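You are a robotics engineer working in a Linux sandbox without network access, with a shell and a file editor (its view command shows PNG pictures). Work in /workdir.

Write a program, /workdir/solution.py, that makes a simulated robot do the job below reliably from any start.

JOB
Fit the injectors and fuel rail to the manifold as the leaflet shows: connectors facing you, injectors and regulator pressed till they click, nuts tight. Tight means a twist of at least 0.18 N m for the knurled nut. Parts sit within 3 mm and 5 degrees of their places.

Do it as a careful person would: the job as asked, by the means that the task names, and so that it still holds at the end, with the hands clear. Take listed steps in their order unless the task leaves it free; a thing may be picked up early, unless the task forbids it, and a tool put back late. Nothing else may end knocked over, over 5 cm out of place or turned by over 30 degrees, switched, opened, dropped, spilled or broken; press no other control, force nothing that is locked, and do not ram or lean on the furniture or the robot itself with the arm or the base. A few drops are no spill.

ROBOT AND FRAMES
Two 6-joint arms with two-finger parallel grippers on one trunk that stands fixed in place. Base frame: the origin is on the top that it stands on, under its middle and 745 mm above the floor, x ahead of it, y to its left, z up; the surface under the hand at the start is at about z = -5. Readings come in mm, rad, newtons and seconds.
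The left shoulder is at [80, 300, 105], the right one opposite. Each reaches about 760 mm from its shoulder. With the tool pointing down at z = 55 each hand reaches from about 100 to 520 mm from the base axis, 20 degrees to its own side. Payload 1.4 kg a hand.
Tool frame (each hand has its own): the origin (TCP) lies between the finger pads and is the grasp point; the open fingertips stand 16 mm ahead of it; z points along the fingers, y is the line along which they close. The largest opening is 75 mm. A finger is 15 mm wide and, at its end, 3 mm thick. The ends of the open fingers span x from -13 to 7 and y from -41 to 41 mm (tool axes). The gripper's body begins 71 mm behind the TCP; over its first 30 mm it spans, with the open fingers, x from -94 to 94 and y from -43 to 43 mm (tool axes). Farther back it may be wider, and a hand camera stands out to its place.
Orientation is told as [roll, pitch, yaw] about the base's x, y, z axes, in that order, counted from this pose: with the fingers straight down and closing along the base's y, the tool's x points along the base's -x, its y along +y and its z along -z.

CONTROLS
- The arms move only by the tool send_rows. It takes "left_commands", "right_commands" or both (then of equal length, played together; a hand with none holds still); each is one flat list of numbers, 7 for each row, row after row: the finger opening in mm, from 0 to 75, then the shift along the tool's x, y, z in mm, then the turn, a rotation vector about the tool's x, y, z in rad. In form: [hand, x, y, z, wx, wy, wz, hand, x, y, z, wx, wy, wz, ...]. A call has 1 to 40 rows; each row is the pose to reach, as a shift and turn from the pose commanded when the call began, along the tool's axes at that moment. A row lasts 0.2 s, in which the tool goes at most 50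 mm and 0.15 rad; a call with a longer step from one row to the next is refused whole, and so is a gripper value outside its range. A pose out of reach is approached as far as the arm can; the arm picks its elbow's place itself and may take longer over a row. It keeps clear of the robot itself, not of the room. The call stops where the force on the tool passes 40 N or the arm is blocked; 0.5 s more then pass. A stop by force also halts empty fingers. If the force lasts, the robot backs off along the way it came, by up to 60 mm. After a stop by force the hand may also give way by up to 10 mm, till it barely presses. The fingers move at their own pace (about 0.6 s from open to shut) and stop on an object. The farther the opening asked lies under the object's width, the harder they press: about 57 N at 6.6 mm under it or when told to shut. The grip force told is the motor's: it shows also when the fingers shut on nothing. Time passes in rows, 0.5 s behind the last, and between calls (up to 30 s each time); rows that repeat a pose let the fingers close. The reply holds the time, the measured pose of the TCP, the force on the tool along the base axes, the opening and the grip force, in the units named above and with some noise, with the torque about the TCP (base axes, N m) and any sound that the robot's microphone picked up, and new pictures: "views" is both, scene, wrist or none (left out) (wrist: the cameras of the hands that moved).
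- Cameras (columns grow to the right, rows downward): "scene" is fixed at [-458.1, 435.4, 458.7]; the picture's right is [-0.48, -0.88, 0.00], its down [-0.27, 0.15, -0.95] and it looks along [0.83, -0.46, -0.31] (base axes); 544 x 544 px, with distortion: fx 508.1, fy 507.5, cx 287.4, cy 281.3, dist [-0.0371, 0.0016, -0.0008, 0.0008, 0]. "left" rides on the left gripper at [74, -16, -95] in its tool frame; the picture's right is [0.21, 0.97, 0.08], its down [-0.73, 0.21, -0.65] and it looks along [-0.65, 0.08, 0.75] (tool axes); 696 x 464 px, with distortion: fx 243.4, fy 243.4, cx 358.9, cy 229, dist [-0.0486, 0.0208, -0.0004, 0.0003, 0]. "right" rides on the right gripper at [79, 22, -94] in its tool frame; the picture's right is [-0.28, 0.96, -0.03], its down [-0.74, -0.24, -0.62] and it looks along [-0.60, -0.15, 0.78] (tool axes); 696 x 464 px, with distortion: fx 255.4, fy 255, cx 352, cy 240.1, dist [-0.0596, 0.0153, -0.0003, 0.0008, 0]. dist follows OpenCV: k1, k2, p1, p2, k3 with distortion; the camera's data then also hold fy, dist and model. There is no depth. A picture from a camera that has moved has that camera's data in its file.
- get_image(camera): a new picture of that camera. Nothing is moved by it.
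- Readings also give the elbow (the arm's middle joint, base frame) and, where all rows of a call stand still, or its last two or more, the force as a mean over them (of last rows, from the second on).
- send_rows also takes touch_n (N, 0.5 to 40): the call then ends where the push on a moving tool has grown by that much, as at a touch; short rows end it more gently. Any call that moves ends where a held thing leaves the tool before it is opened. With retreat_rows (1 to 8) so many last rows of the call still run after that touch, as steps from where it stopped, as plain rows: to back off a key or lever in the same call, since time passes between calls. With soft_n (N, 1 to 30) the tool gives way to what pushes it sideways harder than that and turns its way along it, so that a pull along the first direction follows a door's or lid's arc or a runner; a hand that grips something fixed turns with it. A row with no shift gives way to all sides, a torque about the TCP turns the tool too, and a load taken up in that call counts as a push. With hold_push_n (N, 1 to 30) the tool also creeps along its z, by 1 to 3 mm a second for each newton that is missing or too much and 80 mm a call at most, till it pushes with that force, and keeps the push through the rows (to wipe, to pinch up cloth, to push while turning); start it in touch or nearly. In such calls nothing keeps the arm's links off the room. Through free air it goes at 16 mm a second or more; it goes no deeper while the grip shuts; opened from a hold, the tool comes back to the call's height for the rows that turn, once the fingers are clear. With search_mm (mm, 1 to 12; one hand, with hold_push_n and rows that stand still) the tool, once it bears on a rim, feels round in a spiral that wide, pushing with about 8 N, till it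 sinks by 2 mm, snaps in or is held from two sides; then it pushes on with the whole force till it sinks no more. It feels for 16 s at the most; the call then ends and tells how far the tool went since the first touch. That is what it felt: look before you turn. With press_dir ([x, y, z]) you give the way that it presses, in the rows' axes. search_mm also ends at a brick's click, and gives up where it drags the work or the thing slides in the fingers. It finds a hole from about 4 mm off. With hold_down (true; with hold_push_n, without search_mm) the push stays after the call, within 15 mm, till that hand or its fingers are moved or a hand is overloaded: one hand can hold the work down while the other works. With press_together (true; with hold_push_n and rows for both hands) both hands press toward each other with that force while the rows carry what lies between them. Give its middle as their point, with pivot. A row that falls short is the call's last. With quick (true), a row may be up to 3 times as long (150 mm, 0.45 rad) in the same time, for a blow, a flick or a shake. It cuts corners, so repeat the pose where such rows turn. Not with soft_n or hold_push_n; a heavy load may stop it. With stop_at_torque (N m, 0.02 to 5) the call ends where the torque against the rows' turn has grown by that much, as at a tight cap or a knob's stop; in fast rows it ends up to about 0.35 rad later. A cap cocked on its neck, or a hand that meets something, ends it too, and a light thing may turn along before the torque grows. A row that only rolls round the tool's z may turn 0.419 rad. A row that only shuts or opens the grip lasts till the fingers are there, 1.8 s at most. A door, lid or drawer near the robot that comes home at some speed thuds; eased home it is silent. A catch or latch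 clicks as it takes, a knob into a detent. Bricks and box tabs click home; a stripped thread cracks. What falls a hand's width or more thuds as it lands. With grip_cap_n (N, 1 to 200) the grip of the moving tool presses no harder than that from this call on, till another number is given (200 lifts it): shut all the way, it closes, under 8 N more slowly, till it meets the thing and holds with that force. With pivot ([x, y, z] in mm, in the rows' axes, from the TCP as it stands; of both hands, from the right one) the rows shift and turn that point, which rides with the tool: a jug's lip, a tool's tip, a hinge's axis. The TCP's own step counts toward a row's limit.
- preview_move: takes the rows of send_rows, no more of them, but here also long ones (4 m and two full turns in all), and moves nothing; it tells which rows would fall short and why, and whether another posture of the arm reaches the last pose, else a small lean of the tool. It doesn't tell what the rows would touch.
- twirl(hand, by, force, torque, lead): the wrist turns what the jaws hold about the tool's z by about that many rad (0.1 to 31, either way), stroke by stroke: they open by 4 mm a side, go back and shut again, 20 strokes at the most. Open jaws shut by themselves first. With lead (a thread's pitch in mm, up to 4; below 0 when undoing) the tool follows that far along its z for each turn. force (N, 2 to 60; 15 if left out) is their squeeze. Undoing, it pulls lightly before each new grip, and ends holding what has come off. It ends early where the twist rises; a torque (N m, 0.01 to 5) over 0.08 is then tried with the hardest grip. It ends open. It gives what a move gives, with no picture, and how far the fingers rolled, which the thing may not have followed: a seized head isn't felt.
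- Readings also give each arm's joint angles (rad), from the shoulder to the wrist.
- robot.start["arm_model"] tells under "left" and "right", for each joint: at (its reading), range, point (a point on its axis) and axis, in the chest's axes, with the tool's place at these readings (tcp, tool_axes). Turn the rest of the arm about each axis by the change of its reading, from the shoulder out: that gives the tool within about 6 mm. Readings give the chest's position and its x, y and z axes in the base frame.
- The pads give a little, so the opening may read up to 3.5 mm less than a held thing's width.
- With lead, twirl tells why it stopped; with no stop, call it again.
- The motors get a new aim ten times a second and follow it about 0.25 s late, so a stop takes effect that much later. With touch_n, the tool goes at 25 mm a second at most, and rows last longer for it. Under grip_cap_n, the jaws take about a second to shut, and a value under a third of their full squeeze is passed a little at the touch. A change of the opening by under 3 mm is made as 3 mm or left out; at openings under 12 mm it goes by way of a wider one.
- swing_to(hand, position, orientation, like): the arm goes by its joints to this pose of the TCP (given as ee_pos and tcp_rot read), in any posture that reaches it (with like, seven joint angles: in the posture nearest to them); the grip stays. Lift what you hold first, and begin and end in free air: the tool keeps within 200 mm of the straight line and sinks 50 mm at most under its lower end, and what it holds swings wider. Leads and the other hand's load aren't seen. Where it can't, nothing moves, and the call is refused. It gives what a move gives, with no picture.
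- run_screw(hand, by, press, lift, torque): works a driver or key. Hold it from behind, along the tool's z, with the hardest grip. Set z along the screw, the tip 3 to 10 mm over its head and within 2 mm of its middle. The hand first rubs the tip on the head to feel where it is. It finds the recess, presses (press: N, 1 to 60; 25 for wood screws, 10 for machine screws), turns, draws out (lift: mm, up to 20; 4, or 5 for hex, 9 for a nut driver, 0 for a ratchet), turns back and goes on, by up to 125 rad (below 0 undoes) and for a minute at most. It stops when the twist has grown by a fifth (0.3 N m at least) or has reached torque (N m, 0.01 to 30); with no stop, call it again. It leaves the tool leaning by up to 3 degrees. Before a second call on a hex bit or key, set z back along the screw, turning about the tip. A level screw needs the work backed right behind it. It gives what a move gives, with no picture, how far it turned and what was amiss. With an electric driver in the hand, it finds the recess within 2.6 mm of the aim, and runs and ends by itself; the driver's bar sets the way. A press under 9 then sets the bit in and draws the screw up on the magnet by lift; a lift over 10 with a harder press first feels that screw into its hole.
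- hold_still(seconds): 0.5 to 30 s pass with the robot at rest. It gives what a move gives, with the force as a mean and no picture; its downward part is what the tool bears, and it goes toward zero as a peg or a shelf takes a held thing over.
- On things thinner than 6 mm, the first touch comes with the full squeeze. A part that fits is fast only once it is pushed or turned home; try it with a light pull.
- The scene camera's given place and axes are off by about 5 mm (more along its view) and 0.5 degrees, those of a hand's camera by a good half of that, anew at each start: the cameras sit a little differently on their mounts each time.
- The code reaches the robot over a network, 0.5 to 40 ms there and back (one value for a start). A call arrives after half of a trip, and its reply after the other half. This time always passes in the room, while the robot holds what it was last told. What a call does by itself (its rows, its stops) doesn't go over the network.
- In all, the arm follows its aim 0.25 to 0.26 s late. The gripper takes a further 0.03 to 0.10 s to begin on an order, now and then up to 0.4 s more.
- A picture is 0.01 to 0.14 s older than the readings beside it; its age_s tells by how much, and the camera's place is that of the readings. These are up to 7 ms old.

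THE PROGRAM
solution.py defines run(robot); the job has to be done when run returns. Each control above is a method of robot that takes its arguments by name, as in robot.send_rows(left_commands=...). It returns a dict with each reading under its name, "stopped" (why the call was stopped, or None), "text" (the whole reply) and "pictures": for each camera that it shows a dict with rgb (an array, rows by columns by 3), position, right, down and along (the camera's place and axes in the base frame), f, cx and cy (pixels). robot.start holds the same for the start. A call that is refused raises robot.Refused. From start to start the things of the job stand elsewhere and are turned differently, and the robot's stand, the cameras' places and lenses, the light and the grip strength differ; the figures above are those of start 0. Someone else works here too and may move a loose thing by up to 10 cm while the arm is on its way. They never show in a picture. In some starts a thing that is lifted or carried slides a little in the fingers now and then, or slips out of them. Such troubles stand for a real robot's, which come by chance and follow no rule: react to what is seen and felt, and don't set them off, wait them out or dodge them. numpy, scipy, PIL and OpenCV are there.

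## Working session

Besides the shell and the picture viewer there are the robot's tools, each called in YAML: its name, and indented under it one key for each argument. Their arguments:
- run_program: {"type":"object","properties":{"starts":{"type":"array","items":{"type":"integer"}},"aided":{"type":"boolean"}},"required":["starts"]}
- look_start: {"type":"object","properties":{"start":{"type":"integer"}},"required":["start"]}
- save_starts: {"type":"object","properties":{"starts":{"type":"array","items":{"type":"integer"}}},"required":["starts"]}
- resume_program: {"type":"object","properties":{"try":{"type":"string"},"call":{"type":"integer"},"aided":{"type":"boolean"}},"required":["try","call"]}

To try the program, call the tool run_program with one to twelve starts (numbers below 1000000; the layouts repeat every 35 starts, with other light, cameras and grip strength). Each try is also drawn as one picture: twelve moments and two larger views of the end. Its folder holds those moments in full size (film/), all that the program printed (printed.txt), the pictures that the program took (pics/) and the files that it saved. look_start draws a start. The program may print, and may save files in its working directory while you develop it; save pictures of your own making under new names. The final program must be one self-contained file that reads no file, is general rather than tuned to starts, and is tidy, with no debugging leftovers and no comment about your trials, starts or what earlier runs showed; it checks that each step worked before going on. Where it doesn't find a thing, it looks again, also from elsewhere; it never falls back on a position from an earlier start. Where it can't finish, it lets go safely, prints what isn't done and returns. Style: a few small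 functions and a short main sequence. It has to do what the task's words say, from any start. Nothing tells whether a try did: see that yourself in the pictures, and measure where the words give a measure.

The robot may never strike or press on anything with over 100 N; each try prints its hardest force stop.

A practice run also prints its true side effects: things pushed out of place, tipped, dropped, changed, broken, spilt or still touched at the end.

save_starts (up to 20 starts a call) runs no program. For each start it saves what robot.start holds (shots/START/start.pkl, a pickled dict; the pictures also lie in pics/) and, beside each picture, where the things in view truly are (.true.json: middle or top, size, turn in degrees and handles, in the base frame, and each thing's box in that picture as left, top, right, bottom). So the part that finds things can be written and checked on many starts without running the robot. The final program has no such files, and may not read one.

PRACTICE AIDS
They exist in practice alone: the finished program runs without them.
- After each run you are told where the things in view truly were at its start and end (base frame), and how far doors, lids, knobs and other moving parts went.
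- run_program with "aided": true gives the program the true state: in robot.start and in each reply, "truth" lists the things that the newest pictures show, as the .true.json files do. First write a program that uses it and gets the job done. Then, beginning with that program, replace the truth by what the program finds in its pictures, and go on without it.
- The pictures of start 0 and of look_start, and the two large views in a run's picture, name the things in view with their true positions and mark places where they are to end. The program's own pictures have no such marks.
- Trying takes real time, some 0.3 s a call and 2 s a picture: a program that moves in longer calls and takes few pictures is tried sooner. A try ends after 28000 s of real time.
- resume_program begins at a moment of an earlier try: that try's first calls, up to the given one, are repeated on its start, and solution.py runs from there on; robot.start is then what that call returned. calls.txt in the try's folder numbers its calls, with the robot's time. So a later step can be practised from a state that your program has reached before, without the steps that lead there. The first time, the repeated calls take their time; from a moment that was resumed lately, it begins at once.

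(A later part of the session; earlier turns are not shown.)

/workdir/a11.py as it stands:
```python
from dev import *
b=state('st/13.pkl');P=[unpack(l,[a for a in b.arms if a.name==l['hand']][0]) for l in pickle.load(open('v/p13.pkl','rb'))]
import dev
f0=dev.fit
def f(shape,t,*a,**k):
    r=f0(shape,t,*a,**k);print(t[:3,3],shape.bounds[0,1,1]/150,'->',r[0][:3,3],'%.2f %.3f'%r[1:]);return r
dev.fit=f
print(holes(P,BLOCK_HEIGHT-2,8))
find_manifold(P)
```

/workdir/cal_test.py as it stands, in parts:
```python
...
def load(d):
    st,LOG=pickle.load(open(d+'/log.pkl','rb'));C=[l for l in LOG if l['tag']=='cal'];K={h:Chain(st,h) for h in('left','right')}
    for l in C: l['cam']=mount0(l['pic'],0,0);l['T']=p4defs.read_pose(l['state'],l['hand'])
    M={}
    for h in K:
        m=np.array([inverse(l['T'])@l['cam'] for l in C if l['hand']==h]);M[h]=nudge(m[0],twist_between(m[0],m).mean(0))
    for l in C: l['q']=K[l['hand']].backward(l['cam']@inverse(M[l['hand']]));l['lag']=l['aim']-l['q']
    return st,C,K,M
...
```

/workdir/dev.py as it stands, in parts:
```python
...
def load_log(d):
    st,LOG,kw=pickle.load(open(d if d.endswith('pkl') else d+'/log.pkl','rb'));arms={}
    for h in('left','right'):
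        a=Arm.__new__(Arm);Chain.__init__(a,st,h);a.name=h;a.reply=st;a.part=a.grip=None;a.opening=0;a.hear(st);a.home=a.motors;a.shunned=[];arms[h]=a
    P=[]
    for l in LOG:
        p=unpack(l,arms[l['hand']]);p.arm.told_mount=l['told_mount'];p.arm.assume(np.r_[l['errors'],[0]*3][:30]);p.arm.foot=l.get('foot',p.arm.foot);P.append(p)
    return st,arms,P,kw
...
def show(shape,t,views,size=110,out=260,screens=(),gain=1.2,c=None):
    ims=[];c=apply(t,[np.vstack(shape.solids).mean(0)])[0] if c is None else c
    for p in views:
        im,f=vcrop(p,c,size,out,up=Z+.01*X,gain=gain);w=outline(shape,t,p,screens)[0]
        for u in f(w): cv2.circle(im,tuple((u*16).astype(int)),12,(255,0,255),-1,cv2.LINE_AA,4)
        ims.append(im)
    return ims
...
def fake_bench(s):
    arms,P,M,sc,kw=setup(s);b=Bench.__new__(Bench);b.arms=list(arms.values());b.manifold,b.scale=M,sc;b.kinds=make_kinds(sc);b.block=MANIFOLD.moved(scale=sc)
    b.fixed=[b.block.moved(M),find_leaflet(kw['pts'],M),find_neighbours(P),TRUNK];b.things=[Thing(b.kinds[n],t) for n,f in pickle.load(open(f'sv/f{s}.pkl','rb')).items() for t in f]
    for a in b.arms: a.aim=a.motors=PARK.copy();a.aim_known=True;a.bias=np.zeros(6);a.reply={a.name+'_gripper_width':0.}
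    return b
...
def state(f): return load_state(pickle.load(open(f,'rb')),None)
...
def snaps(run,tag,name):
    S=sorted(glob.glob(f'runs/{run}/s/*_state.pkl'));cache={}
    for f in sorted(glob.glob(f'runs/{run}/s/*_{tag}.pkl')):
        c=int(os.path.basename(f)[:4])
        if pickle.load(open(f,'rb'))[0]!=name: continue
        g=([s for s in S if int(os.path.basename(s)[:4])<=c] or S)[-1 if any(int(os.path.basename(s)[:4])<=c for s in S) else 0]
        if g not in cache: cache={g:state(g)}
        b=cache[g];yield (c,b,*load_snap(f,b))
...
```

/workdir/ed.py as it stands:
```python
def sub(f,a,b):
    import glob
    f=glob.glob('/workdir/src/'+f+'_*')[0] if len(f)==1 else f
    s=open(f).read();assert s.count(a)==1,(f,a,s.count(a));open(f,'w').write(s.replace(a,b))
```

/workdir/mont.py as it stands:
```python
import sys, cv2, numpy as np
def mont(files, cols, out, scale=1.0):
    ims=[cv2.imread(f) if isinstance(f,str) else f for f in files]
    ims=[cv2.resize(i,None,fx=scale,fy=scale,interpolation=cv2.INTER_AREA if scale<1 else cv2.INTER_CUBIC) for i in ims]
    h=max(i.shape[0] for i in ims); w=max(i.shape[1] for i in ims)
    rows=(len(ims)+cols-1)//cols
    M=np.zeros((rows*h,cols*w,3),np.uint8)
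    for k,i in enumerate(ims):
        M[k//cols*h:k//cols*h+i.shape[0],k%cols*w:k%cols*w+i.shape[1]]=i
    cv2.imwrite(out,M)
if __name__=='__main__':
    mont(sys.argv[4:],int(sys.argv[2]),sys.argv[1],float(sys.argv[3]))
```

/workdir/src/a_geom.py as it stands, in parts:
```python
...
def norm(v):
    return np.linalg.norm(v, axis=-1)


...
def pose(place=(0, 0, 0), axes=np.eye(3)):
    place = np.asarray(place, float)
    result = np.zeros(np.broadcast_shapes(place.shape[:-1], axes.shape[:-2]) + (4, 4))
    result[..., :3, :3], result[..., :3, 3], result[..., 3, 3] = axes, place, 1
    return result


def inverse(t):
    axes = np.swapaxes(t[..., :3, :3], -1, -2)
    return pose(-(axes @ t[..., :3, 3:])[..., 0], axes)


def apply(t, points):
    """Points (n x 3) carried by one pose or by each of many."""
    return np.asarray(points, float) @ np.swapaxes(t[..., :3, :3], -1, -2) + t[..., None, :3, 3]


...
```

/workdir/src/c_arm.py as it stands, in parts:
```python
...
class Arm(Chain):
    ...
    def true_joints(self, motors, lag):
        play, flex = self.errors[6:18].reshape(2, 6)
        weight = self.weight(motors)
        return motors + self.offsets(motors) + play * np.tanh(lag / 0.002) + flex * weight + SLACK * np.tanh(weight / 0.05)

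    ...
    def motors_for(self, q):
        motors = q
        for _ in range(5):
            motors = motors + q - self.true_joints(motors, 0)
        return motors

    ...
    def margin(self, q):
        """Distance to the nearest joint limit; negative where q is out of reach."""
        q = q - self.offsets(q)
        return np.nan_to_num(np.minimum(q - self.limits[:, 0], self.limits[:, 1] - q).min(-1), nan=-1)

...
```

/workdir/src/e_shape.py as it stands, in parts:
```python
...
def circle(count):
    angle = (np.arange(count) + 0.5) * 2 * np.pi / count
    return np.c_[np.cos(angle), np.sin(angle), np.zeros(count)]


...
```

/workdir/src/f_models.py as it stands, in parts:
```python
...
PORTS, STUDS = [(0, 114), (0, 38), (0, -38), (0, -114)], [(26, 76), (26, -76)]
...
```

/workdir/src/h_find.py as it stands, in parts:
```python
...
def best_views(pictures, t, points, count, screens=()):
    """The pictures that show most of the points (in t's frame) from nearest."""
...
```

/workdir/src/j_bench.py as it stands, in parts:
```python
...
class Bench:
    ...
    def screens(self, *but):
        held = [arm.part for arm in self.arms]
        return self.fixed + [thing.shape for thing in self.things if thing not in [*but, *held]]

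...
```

```bash
cd /workdir && cat > e.py <<'E'
from ed import sub
sub('h','miss = norm(apply(t, np.c_[PORTS, [-2] * 4] * scale)[:, None] - spots).min(1)','miss = norm(apply(t, np.c_[PORTS, [0] * 4] * scale)[:, None, :2] - spots[:, :2]).min(1)')
E
PYTHONPATH=. python3 e.py; python3 a11.py | tail -2;  N=8 W=230 A=330 ./lg 033_start2 'MISHAP|plan|grip|refit'; cat > a12.py <<'E'
from dev import *
run,name,near=sys.argv[1],sys.argv[2],np.array(eval(sys.argv[3]))
st,arms,P,kw=load_log('runs/'+run);rows=[]
for f in sys.argv[4:]:
    b=state(f'runs/{run}/s/{f}_state.pkl');th=min([t for t in b.things if t.kind.name==name],key=lambda t:norm(t.middle-near))
    if not rows: V=best_views(P,pose(th.middle),12*circle(4),5,b.screens(th));c=th.middle
    print(th.middle,th.pose[:3,2],th.pose[:3,0],'local',apply(inverse(b.manifold),[th.middle])[0]/b.scale)
    rows.append(np.hstack(show(th.kind.shape,th.pose,V,150,260,b.screens(th),c=c)))
cv2.imwrite('v/a.png',np.vstack(rows))
E
python3 a12.py 033_start2 injector 382,-10,14 0072 0595
```

```text
 [ 278.  -358.    39.5]]
[ 372.   -120.     45.15] 1.0878607717843856 -> [ 370.96 -120.54   45.47] 0.50 0.989
344 571 refit spacer 0.59 1.31 [-0.5 0.11 -0.2 -0.22 0.51 0.02]
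344 571 plan injector [390.7 -11.46 17.51] relay 4.02 left hold 2 pitch 112 [301.74 78.75 10.26]
348 588 refit injector 0.49 1.23 [0.31 -0.22 0.29 -139.49 -18.77 -0.52]
348 588 MISHAP the injector has shifted [set_in bring take] [([382 -10 14] tilt 90 yaw 98 [0 28])]
348 588 plan injector [467.34 10.81 15.8 ] relay 4.25 left hold 1 pitch 82 [283.99 114.89 10.26]
351 596 refit injector 0.50 1.27 [2.41 1.66 0.34 2.59 1.82 -0.58]
361 605 grip injector width 18.2 of 19.7 41 off [0.11 2.23 -0.13]
371 621 plan injector [227.86 112.11 10.13] direct 0.94 left hold 0 pitch 45 [372.04 -68.73 34.44]
[390.7  -11.46  17.51] [0.99 0.14 0.01] [ 0.13 -0.97  0.2 ] local [ 24.23 166.63 -25.27]
[391.82 -17.69  16.52] [ 0.99  0.13 -0.  ] [-0.12  0.89  0.45] local [ 24.6  160.55 -26.22]
```

View /workdir/v/a.png

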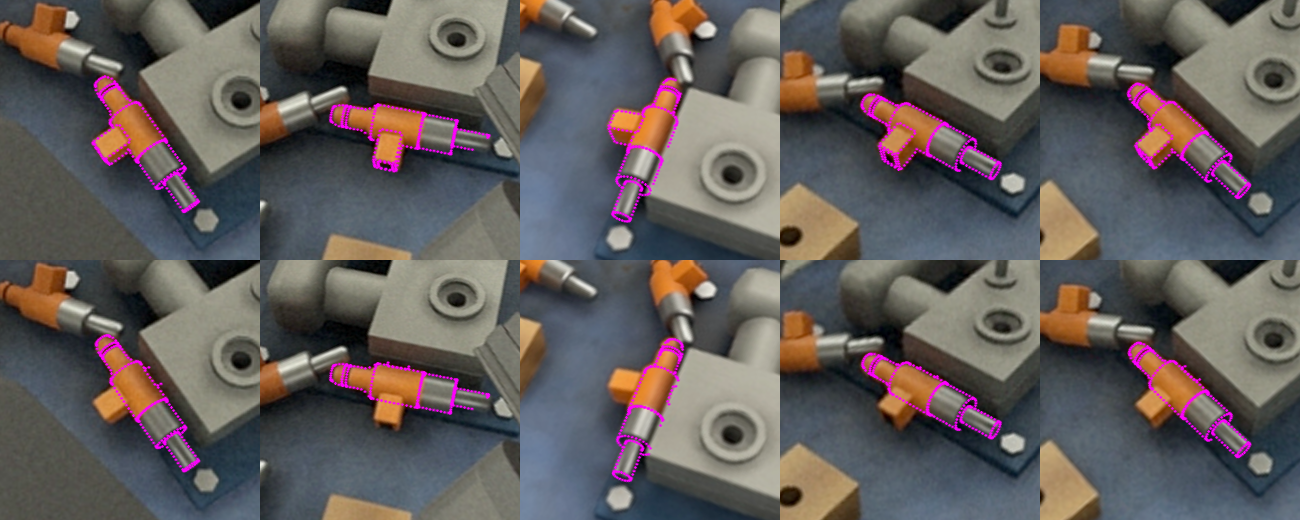

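```bash
cd /workdir && cat a7.py; for s in 0 5 6 7 8; do echo == $s; grep -E 'refit (injector|nut)' runs/033_start$s/out.txt | python3 -c "
import sys,re
for l in sys.stdin:
    v=[float(x) for x in l.split('[')[1].strip(']\n').split()]
    if max(map(abs,v[3:]))>12 or float(l.split()[5])<.7: print(re.sub(' +',' ',l.strip()))"; done;  N=12 A=1470 ./lg 033_start0 'MISHAP|ALLDONE|FAILED'
```

```text
from dev import *
for run in ['032_start0','032_start2','032_start4']:
  n=0
  for c,b,kind,t,P in snaps(run,'refit','injector'):
    n+=1
    if n>7 and run!='032_start4' or n>14: break
    th=min((x for x in b.things if x.kind is kind),key=lambda x:norm(x.middle-apply(t,[kind.middle])[0]));scr=b.screens(th);t0=time.time();R=[]
    pts=b.scale*np.array([[x,y,z] for x in(-20,-16) for y in(-5,0,5) for z in(49,56)])
    for a in np.arange(12)*np.pi/6:
        g=t@pose(axes=about(Z,a));u,s,_=fit(kind.shape,g,P,kind.leeway(g,2,len(P)>1),scr,24,8);R.append((s,kind.likeness(u[None],P)[0],tint_at(P,'warm',apply(u,pts)[None]).mean(),np.degrees(offset(t,u)[3])))
    R=np.array(R);sc=R[:,0]*(.6+.4*R[:,2]);o=np.argsort(-sc);k2=[k for k in o if abs((R[k,3]-R[o[0],3]+180)%360-180)>15][0]
    print(run[4:],c,len(P),'old',R[0,:3],'best',R[o[0]],'2nd',R[k2],'%.1fs'%(time.time()-t0))
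== 0
== 5
603 986 refit injector 0.55 0.66 [-0.91 -0.77 -0.48 -0.23 -0.13 -2.12]
== 6
== 7
378 617 refit injector 0.02 -0.00 [ 4.8 -2.08 3.36 -16.63 128.84 1.17]
504 894 refit injector 0.16 -0.00 [ 1.57 1.66 0.44 -52.6 48.41 -64.45]
== 8
1470 2197 MISHAP the right arm stopped: stopped in row 1 (right hand): the held thing left the tool
1730 2552 MISHAP the fingers missed the regulator [set_in bring take] [([528 -444 15] tilt 104 yaw 7 [-22 51])]
1791 2644 ALLDONE
```

```bash
cd /workdir && N=14 W=200 A=100 ./lg 033_start7 . ; echo; N=32 W=260 A=374 ./lg 033_start7 'MISHAP|stock|plan|^[0-9]+ [0-9]+ +injector' | sed -E 's/(rail|injector stand|regulator stand|seal|regulator|nut|spacer)\[[^]]*\]//g; s/ +/ /g' | head -22;  N=1 W=900 ./lg 033_start7 stock; ./lg 033_start7 '^72 .* +injector \['
```

```text
100 168 travel left 2 [0.45 0.32 1.57 1.26 1.57 1.71]
103 172 register left 0.49 [-1.51 -0.36 -0.74 2.13 -2.59 0.19]
105 174 settle left 2 [-0.58 -0.32 -0.94] [-1.92 1.31 -1.47 -0.24 -0.48 -1.21]
106 177 !! send_rows stopped in row 12 (left hand): the force on the tool passed its limit at 40 N 
106 177 MISHAP the left arm stopped: stopped in row 12 (left hand): the force on the tool passed its limit at 40 N 
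106 177 == state mishap cpu 125 real 497
109 180 reach seal 1.47 left hold 0 pitch 7 turn 0
110 182 travel left 2 [0.75 0.27 1.65 1.2 1.7 -1.79]
113 190 register left 0.46 [-0.26 -1.04 0.42 3.31 -2.53 -1.1 ]
114 191 settle left 1 [-0.73 0.37 -0.83] [-0. 0. -0. -0. -0. -0.]
115 194 press 18 [-5.33 0.37 -4.48] [-0.4 1.2 18.8] False
117 197 travel left 1 [1.08 0.33 1.81 1.03 1.96 -1.31]
119 199 travel right 1 [0.6 0.71 1.07 1.24 0.81 -0.78]
121 203 register left 0.45 [-0.07 0.74 0.02 1.35 4.31 0.78]

375 606 plan injector [426.23 289.09 9.17] direct 1.43 left hold 0 pitch 45 [377.65 34.93 32.09]
378 617 MISHAP the injector is gone [set_in bring take] [([289 422 5] tilt 90 yaw -153 [-6 16])]
387 639 stock injector[175. 364. 10.] injector[359. 105. 84.] injector[285. 434. 10.] regulator[40
387 639 plan injector [285.37 434.33 10.23] direct 2.43 left hold 0 pitch 68 [377.65 34.93 32.09]
439 744 plan injector [175.37 363.86 9.66] direct 1.75 left hold 0 pitch -53 [392.39 -35.37 32.02]
501 879 injector [434. -2. 72.] 0.63
501 879 injector [298. 170. 44.] 0.97
501 879 stock injector[389. -35. 84.] injector[359. 105. 84.] injector[375. 34. 83.] regulator[403
501 879 plan injector [302.85 162.79 49. ] direct 4.50 right hold 0 pitch 75 [407.13 -105.67 31.96]
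504 894 MISHAP the injector is gone [set_in bring take] [([358 104 68] tilt 1 yaw -77 [26 110])]
516 920 stock injector[389. -35. 84.] injector[359. 105. 84.] injector[375. 34. 83.] regulator[403
525 962 injector [438. -2. 58.] 1.19
525 962 stock injector[389. -35. 84.] injector[359. 105. 84.] injector[375. 34. 83.] regulator[403
525 962 plan injector [431.27 -6.27 60.17] direct 0.09 right hold 0 pitch -15 [407.13 -105.67 31.96]
578 1045 plan rail [248.35 -80.37 19.93] direct 1.44 left hold 0 pitch -22 [384.78 -0.33 100.67]
645 1134 plan nut [480.88 187.71 8.03] direct 1.24 left hold 0 pitch -15 [394.05 75. 110.47]
959 1578 plan nut [272.42 197.07 8.92] direct 1.68 right hold 0 pitch -22 [423.54 -65.61 110.34]
1274 2016 plan regulator [403.15 -297.99 18.9 ] direct 5.27 right hold 1 pitch 68 [414.15 -141. 134.76]
72 92 stock rail[248. -80. 20.] seal[504. -356. 5.] seal[253. 270. 5.] seal[238. -385. 5.] seal[255. 108. 5.] injector stand[345. 338. 14.] regulator stand[358. -337. 30.] injector[175. 364. 10.] injector[426. 289. 9.] injector[285. 434. 10.] regulator[403. -298. 19.] nut[272. 197. 9.] nut[481. 188. 8.] spacer[236. -289. 30.] spacer[568. -331. 30.] injector[426. 289. 9.]
72 92 injector [196. 372. 9.33] 1.19
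72 92 injector [428. 312. 9.33] 1.17
72 92 injector [276. 428. 9.33] 1.17
72 92 injector [440. -4. 44.] 0.64
72 92 injector [416. 284. 30.] 1.14
```

```bash
cd /workdir && for a in 1284 1466; do N=9 W=170 A=$a ./lg 033_start0 . ; echo; done; N=22 W=170 A=1000 ./lg 033_start0 'MISH|plan|grip|refit|nut \[|inspect'; N=40 W=200 A=625 ./lg 033_start0 'MISH|plan|grip|refit|sight|feel|settle' | head -24
```

```text
1284 1924 grip nut width 22.8 of 26.8 21.1 off [-10.12 -0.92 -5.58]
1285 1926 travel left 2 [1.26 0.27 1.75 1.03 1.47 -0.65]
1288 1934 !! send_rows stopped in row 1 (left hand): the held thing left the tool
1288 1934 MISHAP the left arm stopped: stopped in row 1 (left hand): the held thing left the tool
1288 1934 == state mishap cpu 330 real 2163
1289 1935 !! send_rows stopped in row 1 (left hand): the held thing left the tool
1294 1940 travel left 1 [-0.33 -0.59 1.9 1.31 1.53 -0. ]
1295 1945 travel right 1 [1.1 -0.19 2.14 0.8 1.92 1.82]
1297 1948 travel right 2 [0.9 -0.65 2.68 0.25 1.67 -0.03]

1468 2194 s [3.81 2.7 6.86] 25.2 26.7 [-0.01 0.04 0.08]
1470 2197 !! send_rows stopped in row 1 (right hand): the held thing left the tool
1470 2197 MISHAP the right arm stopped: stopped in row 1 (right hand): the held thing left the tool
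1470 2197 == state mishap cpu 341 real 2344
1473 2200 stroke 4.5 right [55. 7.75]
1474 2202 travel right 1 [0.38 0.68 0.69 1.56 1.59 0.15]
1477 2204 register right 0.39 [0.59 0.57 -0.89 -3.33 2.1 0.67]
1481 2209 settle right 4 [16.58 7.35 -0.39] [-1.58 4.72 -8.42 30. -2.17 1.32]
1483 2211 settle right 2 [-4.16 -1.47 -1.64] [-4.05 -4.76 0.98 7.89 -2.43 0.98]

1008 1622 MISHAP the right arm stopped: stopped in row 4 (right hand): the held thing left the tool
1269 1894 refit nut 0.52 0.95 [0.54 0.8 1.74 -0.83 -0.89 -0.03]
1269 1894 inspect nut aside 1 height 0.7 tilt 1.2 yaw -0 True [([423 21 126] tilt 0 yaw -41 [118 134])]
1269 1894 plan nut [511.19 335.68 10.23] relay 0.06 left hold 0 pitch -7 [170.04 -0.22 0. ]
1273 1913 refit nut 0.63 0.95 [-0.03 0.66 -0.95 -0.03 -0.04 -0.12]
1284 1924 grip nut width 22.8 of 26.8 21.1 off [-10.12 -0.92 -5.58]
1288 1934 MISHAP the left arm stopped: stopped in row 1 (left hand): the held thing left the tool
1303 1959 nut [180.91 13.13 11.33] 0.84
1303 1959 plan nut [176.24 11.39 9.65] direct 1.25 right hold 0 pitch -15 [449. -136.55 122.23]
1306 1963 refit nut 0.61 1.11 [0.24 -0.06 -0.43 -0.49 -0.38 -0.17]
1316 1972 grip nut width 26.2 of 26.8 21.5 off [1.57 0.73 0.62]
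1342 2014 refit nut 0.65 1.18 [0.77 0.53 -0.44 0.61 -0.19 0.04]
1342 2014 inspect nut aside 1.5 height 8.5 tilt 1.9 yaw -22.4 False [([453 -136 134] tilt 0 yaw -106 [126 142])]
1470 2197 MISHAP the right arm stopped: stopped in row 1 (right hand): the held thing left the tool
1643 2415 refit nut 0.53 0.92 [0.88 0.33 1.49 -0.38 0.17 0.01]
1643 2415 inspect nut aside 0.9 height 2 tilt 0.4 yaw 0 False [([453 -136 127] tilt 0 yaw -148 [119 135])]
1713 2515 refit nut 0.62 1.13 [0.47 0.59 1.43 -0.6 0.4 0.05]
1713 2515 inspect nut aside 0.8 height 0.4 tilt 0.7 yaw 0 True [([453 -136 126] tilt 0 yaw -164 [118 134])]
1713 2515 plan regulator [525.45 -444.92 21.15] direct 1.12 right hold 0 pitch 53 [437.17 -219.99 149.3 ]
1717 2540 refit regulator 0.38 1.17 [1.17 -0.55 1.63 -1.35 0.15 1.32]
1727 2548 grip regulator width 39.5 of 32.9 43 off [-0.11 -1.35 -1.1 ]
1730 2552 MISHAP the fingers missed the regulator [set_in bring take] [([528 -444 15] tilt 104 yaw 7 [-22 51])]
629 1087 refit injector 0.47 1.19 [-0.97 0.98 1.52 1.77 0.53 -9.07]
636 1102 settle right 4 [-0.32 1.14 -0.49] [-2.43 -10.34 15.02 -11.58 15.37 -8.08]
637 1104 settle right 1 [-0.74 0.52 0.02] [-2.43 -10.34 15.02 -11.58 15.37 -8.08]
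649 1123 refit injector 0.47 1.19 [-0.46 -0.26 0.2 0.02 -0.07 0.51]
649 1123 plan rail [292.94 -84.66 22.53] direct 2.01 right hold 0 pitch 15 [407.22 -63.43 111.5 ]
653 1138 refit rail 0.39 0.92 [-0.56 1.61 -0.6 -0.17 0.17 0.48]
655 1140 settle right 2 [0.1 1.43 1.77] [-0.54 0.45 7.5 -4.79 14.09 -5.86]
658 1143 settle right 3 [-1.05 0.39 -0.91] [-9.27 -3.29 8.71 -4.95 16.87 -9.38]
659 1144 settle right 1 [-0.57 -0.09 -0.01] [-9.27 -3.29 8.71 -4.95 16.87 -9.38]
661 1146 grip rail width 20.6 of 18.5 57.6 off [-0.01 -0.57 0.33]
667 1153 settle right 4 [1.33 -4.84 -5.4 ] [-2.75 -26.92 2.99 -12.11 -6.54 -5.4 ]
667 1153 MISHAP the rail doesnt go in [set_in feel_in] [([428 -69 161] tilt 0 yaw -80 [136 186])]
672 1160 settle right 3 [1.56 -0.78 -0.14] [-8.53 -21.64 -2.98 -16.9 -16.49 -9.8 ]
677 1165 plan rail [292.57 -82.94 21.96] direct 3.66 right hold 0 pitch -30 [407.22 -63.43 111.5 ]
680 1173 refit rail 0.36 0.86 [0.26 -0.53 -0.96 0.47 -0.33 -0.24]
682 1175 settle right 2 [0.13 2. 0.56] [-2.08 -4.75 12.54 -5.5 6.26 -10.24]
684 1176 settle right 2 [-0.58 1.34 0.04] [-4.63 -4.08 14.54 -6.41 9.17 -12.8 ]
686 1178 settle right 2 [-0.43 0.63 0.17] [-6.04 -2.41 14.1 -6.31 10.16 -13.52]
688 1180 grip rail width 20.6 of 18.5 57.2 off [-1.29 0.56 0.61]
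694 1188 settle right 4 [-0.8 -1.11 -1.53] [1.27 -27.47 9.15 -14.83 3.73 -10.2 ]
698 1193 sight rail 0.36 1 [-0.71 0.78 -1.06 -0.7 -0.12 0.41]
701 1197 settle right 3 [0.33 -1.04 -2.35] [2.78 -30. 7.76 -22.81 0.95 -7.43]
704 1199 sight rail 0.40 1 [-0.23 -0.73 -0.26 0.45 -0.85 -0.13]
704 1199 feel [0.33 -1.04 1.15] -> [-0.34 1.78 -10.11] seen [0.36 1.99 -9.76] [2.4 0.9 -2.4] [([426 -62 148] tilt 1 yaw -79 [122 174])]
```

```bash
cd /workdir && N=8 W=170 A=1270 ./lg 033_start0 . ;  N=14 W=170 A=1342 ./lg 033_start0 . ; N=5 W=170 A=1445 ./lg 033_start0 . ; N=8 W=170 A=990 ./lg 033_start0 .; for s in 0 5 6 7 8; do echo == $s; grep -E 'settle' runs/033_start$s/out.txt | python3 -c "
import sys,re,numpy as np
for l in sys.stdin:
    v=[float(x) for x in l.split('[')[1].split(']')[0].split()]
    if np.linalg.norm(v)>4: print(re.sub(' +',' ',l.strip()))"; done
```

```text
1270 1907 travel left 1 [-0.08 0.81 0.96 1.24 1.58 0.04]
1273 1913 refit nut 0.63 0.95 [-0.03 0.66 -0.95 -0.03 -0.04 -0.12]
1275 1915 settle left 2 [3.87 -1.84 4.67] [-3.26 -13.93 30. -25.92 10.26 -0.45]
1279 1918 settle left 4 [6.63 0.36 6.91] [-6.33 -21.01 30. -28.53 12.14 -1.25]
1282 1922 settle left 3 [7. 0.07 4.94] [-7.77 -17.56 30. -26.35 11.46 -2.16]
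1284 1924 grip nut width 22.8 of 26.8 21.1 off [-10.12 -0.92 -5.58]
1285 1926 travel left 2 [1.26 0.27 1.75 1.03 1.47 -0.65]
1288 1934 !! send_rows stopped in row 1 (left hand): the held thing left the tool
1342 2014 register right 0.35 [1.6 -1.24 0.21 -2.63 2.36 -2.24]
1342 2014 register left 0.43 [-0.37 1.15 0.14 -4.82 4.9 -3.8 ]
1342 2014 refit nut 0.65 1.18 [0.77 0.53 -0.44 0.61 -0.19 0.04]
1342 2014 inspect nut aside 1.5 height 8.5 tilt 1.9 yaw -22.4 False [([453 -136 134] tilt 0 yaw -106 [126 142])]
1342 2014 == state seen nut cpu 338 real 2221
1342 2014 stroke 8.5 right [65. 10.24]
1342 2014 travel left 2 [-0.33 -0.59 1.9 1.31 1.53 -0. ]
1343 2021 travel right 2 [0.39 0.7 0.64 1.6 1.6 0.19]
1346 2026 register right 0.38 [1.11 0.62 -1.29 -6.77 1.74 -2.08]
1350 2029 settle right 4 [-1.36 -0.04 -1.64] [-7.15 -15.65 30. -22.5 2.16 -3.01]
1352 2031 settle right 2 [2.45 1.93 4. ] [-9.32 -19.84 30. -28.75 3.26 -4.05]
1356 2037 s [4.09 2.82 9.15] 0 29.3 [-0.01 -0.02 0.01]
1363 2047 s [4.48 3.58 7.66] 25.2 27.5 [-0.06 -0.02 0.06]
1370 2056 s [4.3 2.86 7.71] 25.5 26.9 [-0.09 -0.05 0.03]
1447 2164 s [2.6 2.44 7.82] 0 43.5 [0 0.04 0.05]
1454 2174 s [3.37 2.33 5.68] 0.3 0.1 [0.01 0.04 0.04]
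1461 2185 s [3.66 2.33 6.2 ] 0 43.7 [-0.02 0.01 0.04]
1468 2194 s [3.81 2.7 6.86] 25.2 26.7 [-0.01 0.04 0.08]
1470 2197 !! send_rows stopped in row 1 (right hand): the held thing left the tool
990 1603 register right 0.31 [4.52 0.27 -1.57 -0.97 9.72 4.32]
994 1607 settle right 4 [2.2 2.97 10.61] [2.89 -30. 30. -30. 19.66 -5.48]
996 1610 settle right 2 [-0.54 1.31 4.12] [2.4 -25.11 30. -30. 19.77 -4.48]
1000 1613 s [0.15 2.92 5.69] 24.8 57 [-0.26 -0.09 0.06]
1007 1620 s [2.18 2.39 6.19] 7.3 57 [-0.17 0.01 0.26]
1008 1622 !! send_rows stopped in row 4 (right hand): the held thing left the tool
1008 1622 MISHAP the right arm stopped: stopped in row 4 (right hand): the held thing left the tool
1008 1622 == state mishap cpu 317 real 1865
== 0
667 1153 settle right 4 [ 1.33 -4.84 -5.4 ] [ -2.75 -26.92 2.99 -12.11 -6.54 -5.4 ]
994 1607 settle right 4 [ 2.2 2.97 10.61] [ 2.89 -30. 30. -30. 19.66 -5.48]
996 1610 settle right 2 [-0.54 1.31 4.12] [ 2.4 -25.11 30. -30. 19.77 -4.48]
1275 1915 settle left 2 [ 3.87 -1.84 4.67] [ -3.26 -13.93 30. -25.92 10.26 -0.45]
1279 1918 settle left 4 [6.63 0.36 6.91] [ -6.33 -21.01 30. -28.53 12.14 -1.25]
1282 1922 settle left 3 [7. 0.07 4.94] [ -7.77 -17.56 30. -26.35 11.46 -2.16]
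== 5
342 580 settle right 3 [0.82 0.45 3.9 ] [ 6.38 -15.81 20.64 -18.11 4.05 1.45]
374 643 settle left 4 [ 1.69 -5.21 7.6 ] [ 0.99 -1.78 4.11 -9.24 -3.3 -0.3 ]
649 1070 settle right 2 [ 6.74 -2.27 -1.2 ] [16.84 -2.38 6.4 -6.74 1.81 15.78]
719 1179 settle left 4 [ 0.65 3.7 -2.4 ] [ 2.96 -3.39 -13.26 -8.25 -30. 3.23]
788 1293 settle left 4 [17.21 -5.73 1.27] [ 5.26 0.36 -1.22 30. 0.64 0.83]
790 1296 settle left 2 [-4.93 1.22 0.11] [ 1.72 -1.89 2.48 9.87 -0.78 2.6 ]
1515 2271 settle left 4 [ 0.52 -1.1 5.85] [-2.16 -0.47 -1.11 -5.75 1.13 -0.83]
1568 2364 settle left 4 [-1.96 -2.85 -4.42] [ -2.05 -4.09 -10.06 7.85 24.09 -1.1 ]
== 6
253 454 settle right 2 [-1.62 -0.73 -3.77] [ 0.29 -1.35 -3.33 -0.46 -0.89 -1.02]
615 1073 settle right 4 [-0.15 -2.49 -3.9 ] [ -1.88 -18.47 -18.07 2.69 -30. -4.92]
681 1185 settle right 4 [-1.96 0.3 -4.24] [-1.44 -1.34 -7.68 3.58 0.34 -2.38]
1019 1630 settle right 4 [ 4.78 1.75 -2. ] [-3.19 -1.57 -5.13 30. -2.35 -2.26]
1021 1632 settle right 2 [-4.88 -1.45 0.08] [-3.52 -3.61 2.26 3. -1.63 -3.18]
== 7
171 286 settle right 4 [-2.64 -1.68 -3.45] [ -2.32 -0.41 0.1 -1.12 -15.87 9.11]
965 1588 settle right 2 [-0.52 -4.4 -6.83] [ -0.75 23.17 -30. 30. -7.38 9.35]
969 1592 settle right 4 [-2.42 -4.11 -6.58] [ -5.59 22.77 -30. 26.29 -9.4 12.43]
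1007 1649 settle right 4 [13.18 10.27 -2.2 ] [ -7.89 0.21 -5.77 30. -14.84 6.06]
1141 1841 settle right 4 [ 2.25 2.03 -2.82] [ -5.35 -4.04 4.43 30. -13.17 7.19]
1143 1843 settle right 2 [-4.69 -2.67 -2.14] [ -5.5 -5.43 4.17 5.92 -12.55 7.65]
== 8
327 550 settle right 2 [-1.68 -0.05 -3.79] [ 1.43 0.89 -1.61 -3.72 -0.56 -1.32]
640 1034 settle left 3 [ 1.27 0.81 -7.67] [ 1.46 -11.41 -30. -3.83 -10.68 -1.28]
1470 2128 settle right 4 [-2.25 1.55 -3.59] [ -2.42 -0.28 -7.99 -30. -0.34 2.11]Traceback (most recent call last):
  File "<string>", line 4, in <module>
    v=[float(x) for x in l.split('[')[1].split(']')[0].split()]
       ~~~~~^^^
ValueError: could not convert string to float: "'set_in',"
```

```bash
cd /workdir && cat > a13.py <<'E'
from dev import *
np.set_printoptions(precision=3)
for run,k,q in [('033_start0',0,[-0.08,0.86,0.86,1.24,1.58,0.04]),('033_start0',1,[0.39,0.7,0.64,1.6,1.6,0.19]),('033_start0',1,[0.39,0.72,0.75,1.5,1.6,0.19])]:
    b=state(f'runs/{run}/s/0072_state.pkl');a=b.arms[k];q=np.array(q);print(a.zeroing[:3],a.errors[:6])
    m=a.motors_for(q);print(q,m,a.true_joints(m,0)-q,a.margin(q))
    for q3 in np.arange(.3,1.2,.1):
        m=q.copy();m[2]=q3;print('   %.1f'%q3,(a.true_joints(m,0)-m)[1:4],a.true_joints(m,0)[2].round(3))
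print(a.limits)
E
python3 a13.py;  N=6 W=170 A=959 ./lg 033_start7 . ; N=4 W=170 A=1000 ./lg 033_start7 .
```

```text
[-0.91   3.182  1.227] [-0.006  0.005 -0.002 -0.002 -0.027  0.02 ]
[-0.08  0.86  0.86  1.24  1.58  0.04] [-0.067  0.847  0.855  1.237  1.609  0.027] [-0. -0.  0. -0. -0. -0.] 0.2963637543835955
   0.3 [ 0.03  -0.031  0.024] 0.269
   0.4 [ 0.018 -0.007  0.011] 0.393
   0.5 [ 0.016 -0.001  0.008] 0.499
   0.6 [0.015 0.002 0.006] 0.602
   0.7 [0.014 0.003 0.004] 0.703
   0.8 [0.013 0.004 0.003] 0.804
   0.9 [0.013 0.005 0.002] 0.905
   1.0 [0.012 0.005 0.001] 1.005
   1.1 [ 0.012  0.005 -0.001] 1.105
[10.847 -1.567  0.449] [-0.013  0.013 -0.003  0.05  -0.03   0.022]
[0.39 0.7  0.64 1.6  1.6  0.19] [0.417 0.617 0.75  1.502 1.634 0.182] [-0. -0.  0. -0. -0. -0.] 0.04700881403484769
   0.3 [ 0.088 -0.139  0.124] 0.161
   0.4 [ 0.091 -0.139  0.12 ] 0.261
   0.5 [ 0.094 -0.138  0.117] 0.362
   0.6 [ 0.096 -0.138  0.115] 0.462
   0.7 [ 0.093 -0.131  0.109] 0.569
   0.8 [ 0.082 -0.111  0.099] 0.689
   0.9 [ 0.075 -0.097  0.09 ] 0.803
   1.0 [ 0.069 -0.087  0.084] 0.913
   1.1 [ 0.065 -0.079  0.08 ] 1.021
[10.847 -1.567  0.449] [-0.013  0.013 -0.003  0.05  -0.03   0.022]
[0.39 0.72 0.75 1.5  1.6  0.19] [0.416 0.643 0.848 1.407 1.634 0.181] [-0. -0.  0. -0. -0. -0.] 0.13876048747284164
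   0.3 [ 0.088 -0.139  0.125] 0.161
   0.4 [ 0.091 -0.138  0.121] 0.262
   0.5 [ 0.093 -0.138  0.118] 0.362
   0.6 [ 0.095 -0.138  0.115] 0.462
   0.7 [ 0.093 -0.132  0.111] 0.568
   0.8 [ 0.083 -0.112  0.101] 0.688
   0.9 [ 0.075 -0.098  0.093] 0.802
   1.0 [ 0.069 -0.088  0.086] 0.912
   1.1 [ 0.065 -0.08   0.082] 1.02
[[-2.583  3.019]
 [-1.536  2.059]
 [ 0.035  3.054]
 [-1.536  1.536]
 [ 0.035  3.107]
 [-2.059  2.059]]
959 1578 register left 0.33 [2.47 0.69 -0.33 -6.04 7.9 0.39]
959 1578 register right 0.43 [0.54 0.04 -2. -5.64 16.25 0.82]
959 1578 refit nut 0.46 0.84 [0.97 0.26 0.81 -0.84 1.29 0.03]
959 1578 inspect nut aside 1 height 0.5 tilt 1.5 yaw 0 True [([396 75 114] tilt 0 yaw -32 [107 121])]
959 1578 == state done nut cpu 299 real 1792
959 1578 plan nut [272.42 197.07 8.92] direct 1.68 right hold 0 pitch -22 [423.54 -65.61 110.34]
1000 1640 travel right 2 [0.57 0.7 0.69 1.53 1.65 0.35]
1003 1645 register right 0.44 [0.76 0.74 -1.23 -8.43 3.16 -2.59]
1007 1649 settle right 4 [13.18 10.27 -2.2 ] [-7.89 0.21 -5.77 30. -14.84 6.06]
1009 1652 settle right 2 [-1.92 -1.92 1.89] [-7.31 0.4 -1.76 10.52 -17.12 6.28]
```

```bash
cd /workdir && cat > a14.py <<'E'
from dev import *
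np.set_printoptions(precision=0)
for run in sys.argv[1:]:
    F=sorted(glob.glob(f'runs/{run}/s/*_state.pkl'));b=state(F[0]);print(run)
    for f in F[::1]:
        S=pickle.load(open(f,'rb'));L=[1000*(d['aim']-d['motors']) for d in S['arms']]
        if S['call']>560: print(S['call'],*[str(l).replace('.','') for l in L],[d['aim_known'] for d in S['arms']])
E
python3 a14.py 033_start0 033_start7 | sed -E 's/ +/ /g'; ./lg 033_start0 stroke;./lg 033_start7 stroke; grep -c 'None stops so far' runs/033_start0/out.txt; grep swing runs/033_start{0,7}/calls.txt
```

```text
033_start0
571 [ 0 -7 -11 7 -2 2] [ -1 -14 13 -14 9 -10] [True, True]
583 [ -1 -4 -16 5 -2 -3] [ -1 -14 13 -14 9 -10] [True, True]
612 [ 3 -27 2 -23 -5 6] [-5 8 1 -3 4 -3] [True, True]
629 [ 7 9 -4 5 14 14] [-15 3 -0 2 5 6] [True, True]
649 [ 5 12 -6 -22 10 7] [ -7 2 9 -6 4 -16] [True, True]
667 [ -9 -8 13 6 -11 -12] [ 5 -43 11 -20 -17 1] [True, True]
698 [ 5 10 7 -6 -10 3] [ 5 -40 -1 -9 -3 -8] [True, True]
715 [ 4 11 10 -14 -8 -12] [ -2 -17 18 -14 11 6] [True, True]
761 [ 5 13 -13 -3 -12 10] [ 5 -32 43 -33 15 -12] [True, True]
777 [ 10 5 14 -15 -4 -1] [ -4 -12 62 -24 8 2] [True, True]
987 [ 5 13 -3 -28 -13 18] [ -6 -5 34 -14 11 -0] [True, True]
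1008 [ 2 -11 15 5 15 -2] [0 0 0 0 0 0] [True, False]
1269 [ 6 2 36 -16 -5 -11] [-4 4 6 2 -4 8] [True, True]
1288 [0 0 0 0 0 0] [-10 2 7 -2 4 -12] [False, True]
1325 [ 12 12 4 -11 13 9] [-13 -26 37 -24 -2 -13] [True, True]
1342 [ -6 8 -11 2 5 -9] [ -1 -21 65 -32 12 -13] [True, True]
1470 [-13 -7 -13 14 -9 -17] [0 0 0 0 0 0] [True, False]
1643 [ 14 -2 -1 -13 9 6] [ 5 7 8 -7 -8 -7] [True, True]
1713 [19 2 -8 4 -0 -6] [ 7 -7 -2 1 9 -7] [True, True]
1730 [-17 -12 -23 21 -18 -7] [ 3 11 -12 12 4 0] [True, True]
1755 [ 13 -8 -1 -1 7 -10] [ 8 -18 -2 1 -30 3] [True, True]
1772 [ 14 4 -11 1 -4 8] [-7 16 2 -3 7 -9] [True, True]
1791 [ 11 7 -16 6 -13 -3] [ 6 -10 5 6 6 -8] [True, True]
033_start7
578 [ 7 6 10 -7 -0 10] [ -1 -15 7 4 -13 -3] [True, True]
598 [ -1 -36 -15 -19 -9 -4] [ 9 5 9 -21 -23 26] [True, True]
645 [ -6 -12 14 -6 -12 10] [ 5 5 21 -35 -13 15] [True, True]
663 [ -8 -24 14 -12 6 -3] [ 2 8 9 -20 -22 23] [True, True]
678 [ 2 -16 12 -10 -9 -11] [ -6 18 -38 11 3 25] [True, True]
816 [ -4 16 0 -4 -10 -8] [ 6 12 10 -34 -5 22] [True, True]
959 [ -5 11 -3 -8 -16 -8] [ 2 10 -12 -15 -17 11] [True, True]
983 [ 3 16 -14 2 -15 0] [-10 -9 -19 10 -13 11] [True, True]
999 [ 3 12 -9 3 -13 -0] [ 1 -14 3 -4 -4 6] [True, True]
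1134 [ 6 15 -12 -3 -15 5] [ 3 -9 -3 -3 -6 4] [True, True]
1274 [ 4 13 -11 -8 -12 8] [ -0 -12 -4 1 -6 2] [True, True]
1295 [ 3 9 -7 -7 -9 4] [ 5 17 -37 48 16 48] [True, True]
1366 [ 3 8 7 -9 -14 9] [ 2 13 -26 10 -19 23] [True, True]
1384 [ 5 6 12 -11 8 10] [ -1 -12 7 -8 -7 -2] [True, True]
777 1340 stroke 8.7 right [45. 25.24]
987 1595 stroke 4.6 right [25. 20.25]
1011 1624 stroke 0.6 right [30. 20.24]
1342 2014 stroke 8.5 right [65. 10.24]
1473 2200 stroke 4.5 right [55. 7.75]
1643 2415 stroke 2 right [55. 7.74]
678 1191 stroke 8.4 left [70. 5.21]
816 1391 stroke 3.7 left [60. 5.21]
999 1636 stroke 8 right [72.5 7.71]
1134 1828 stroke 4.2 right [65. 7.71]
0
runs/033_start0/calls.txt:2 2.1 s swing_to
runs/033_start0/calls.txt:5 5.9 s swing_to
runs/033_start0/calls.txt:372 631.9 s swing_to
runs/033_start0/calls.txt:1012 1625.7 s swing_to
runs/033_start0/calls.txt:1294 1940.0 s swing_to
runs/033_start0/calls.txt:1474 2201.5 s swing_to
runs/033_start7/calls.txt:2 2.0 s swing_to
runs/033_start7/calls.txt:5 5.8 s swing_to
runs/033_start7/calls.txt:110 181.5 s swing_to
```

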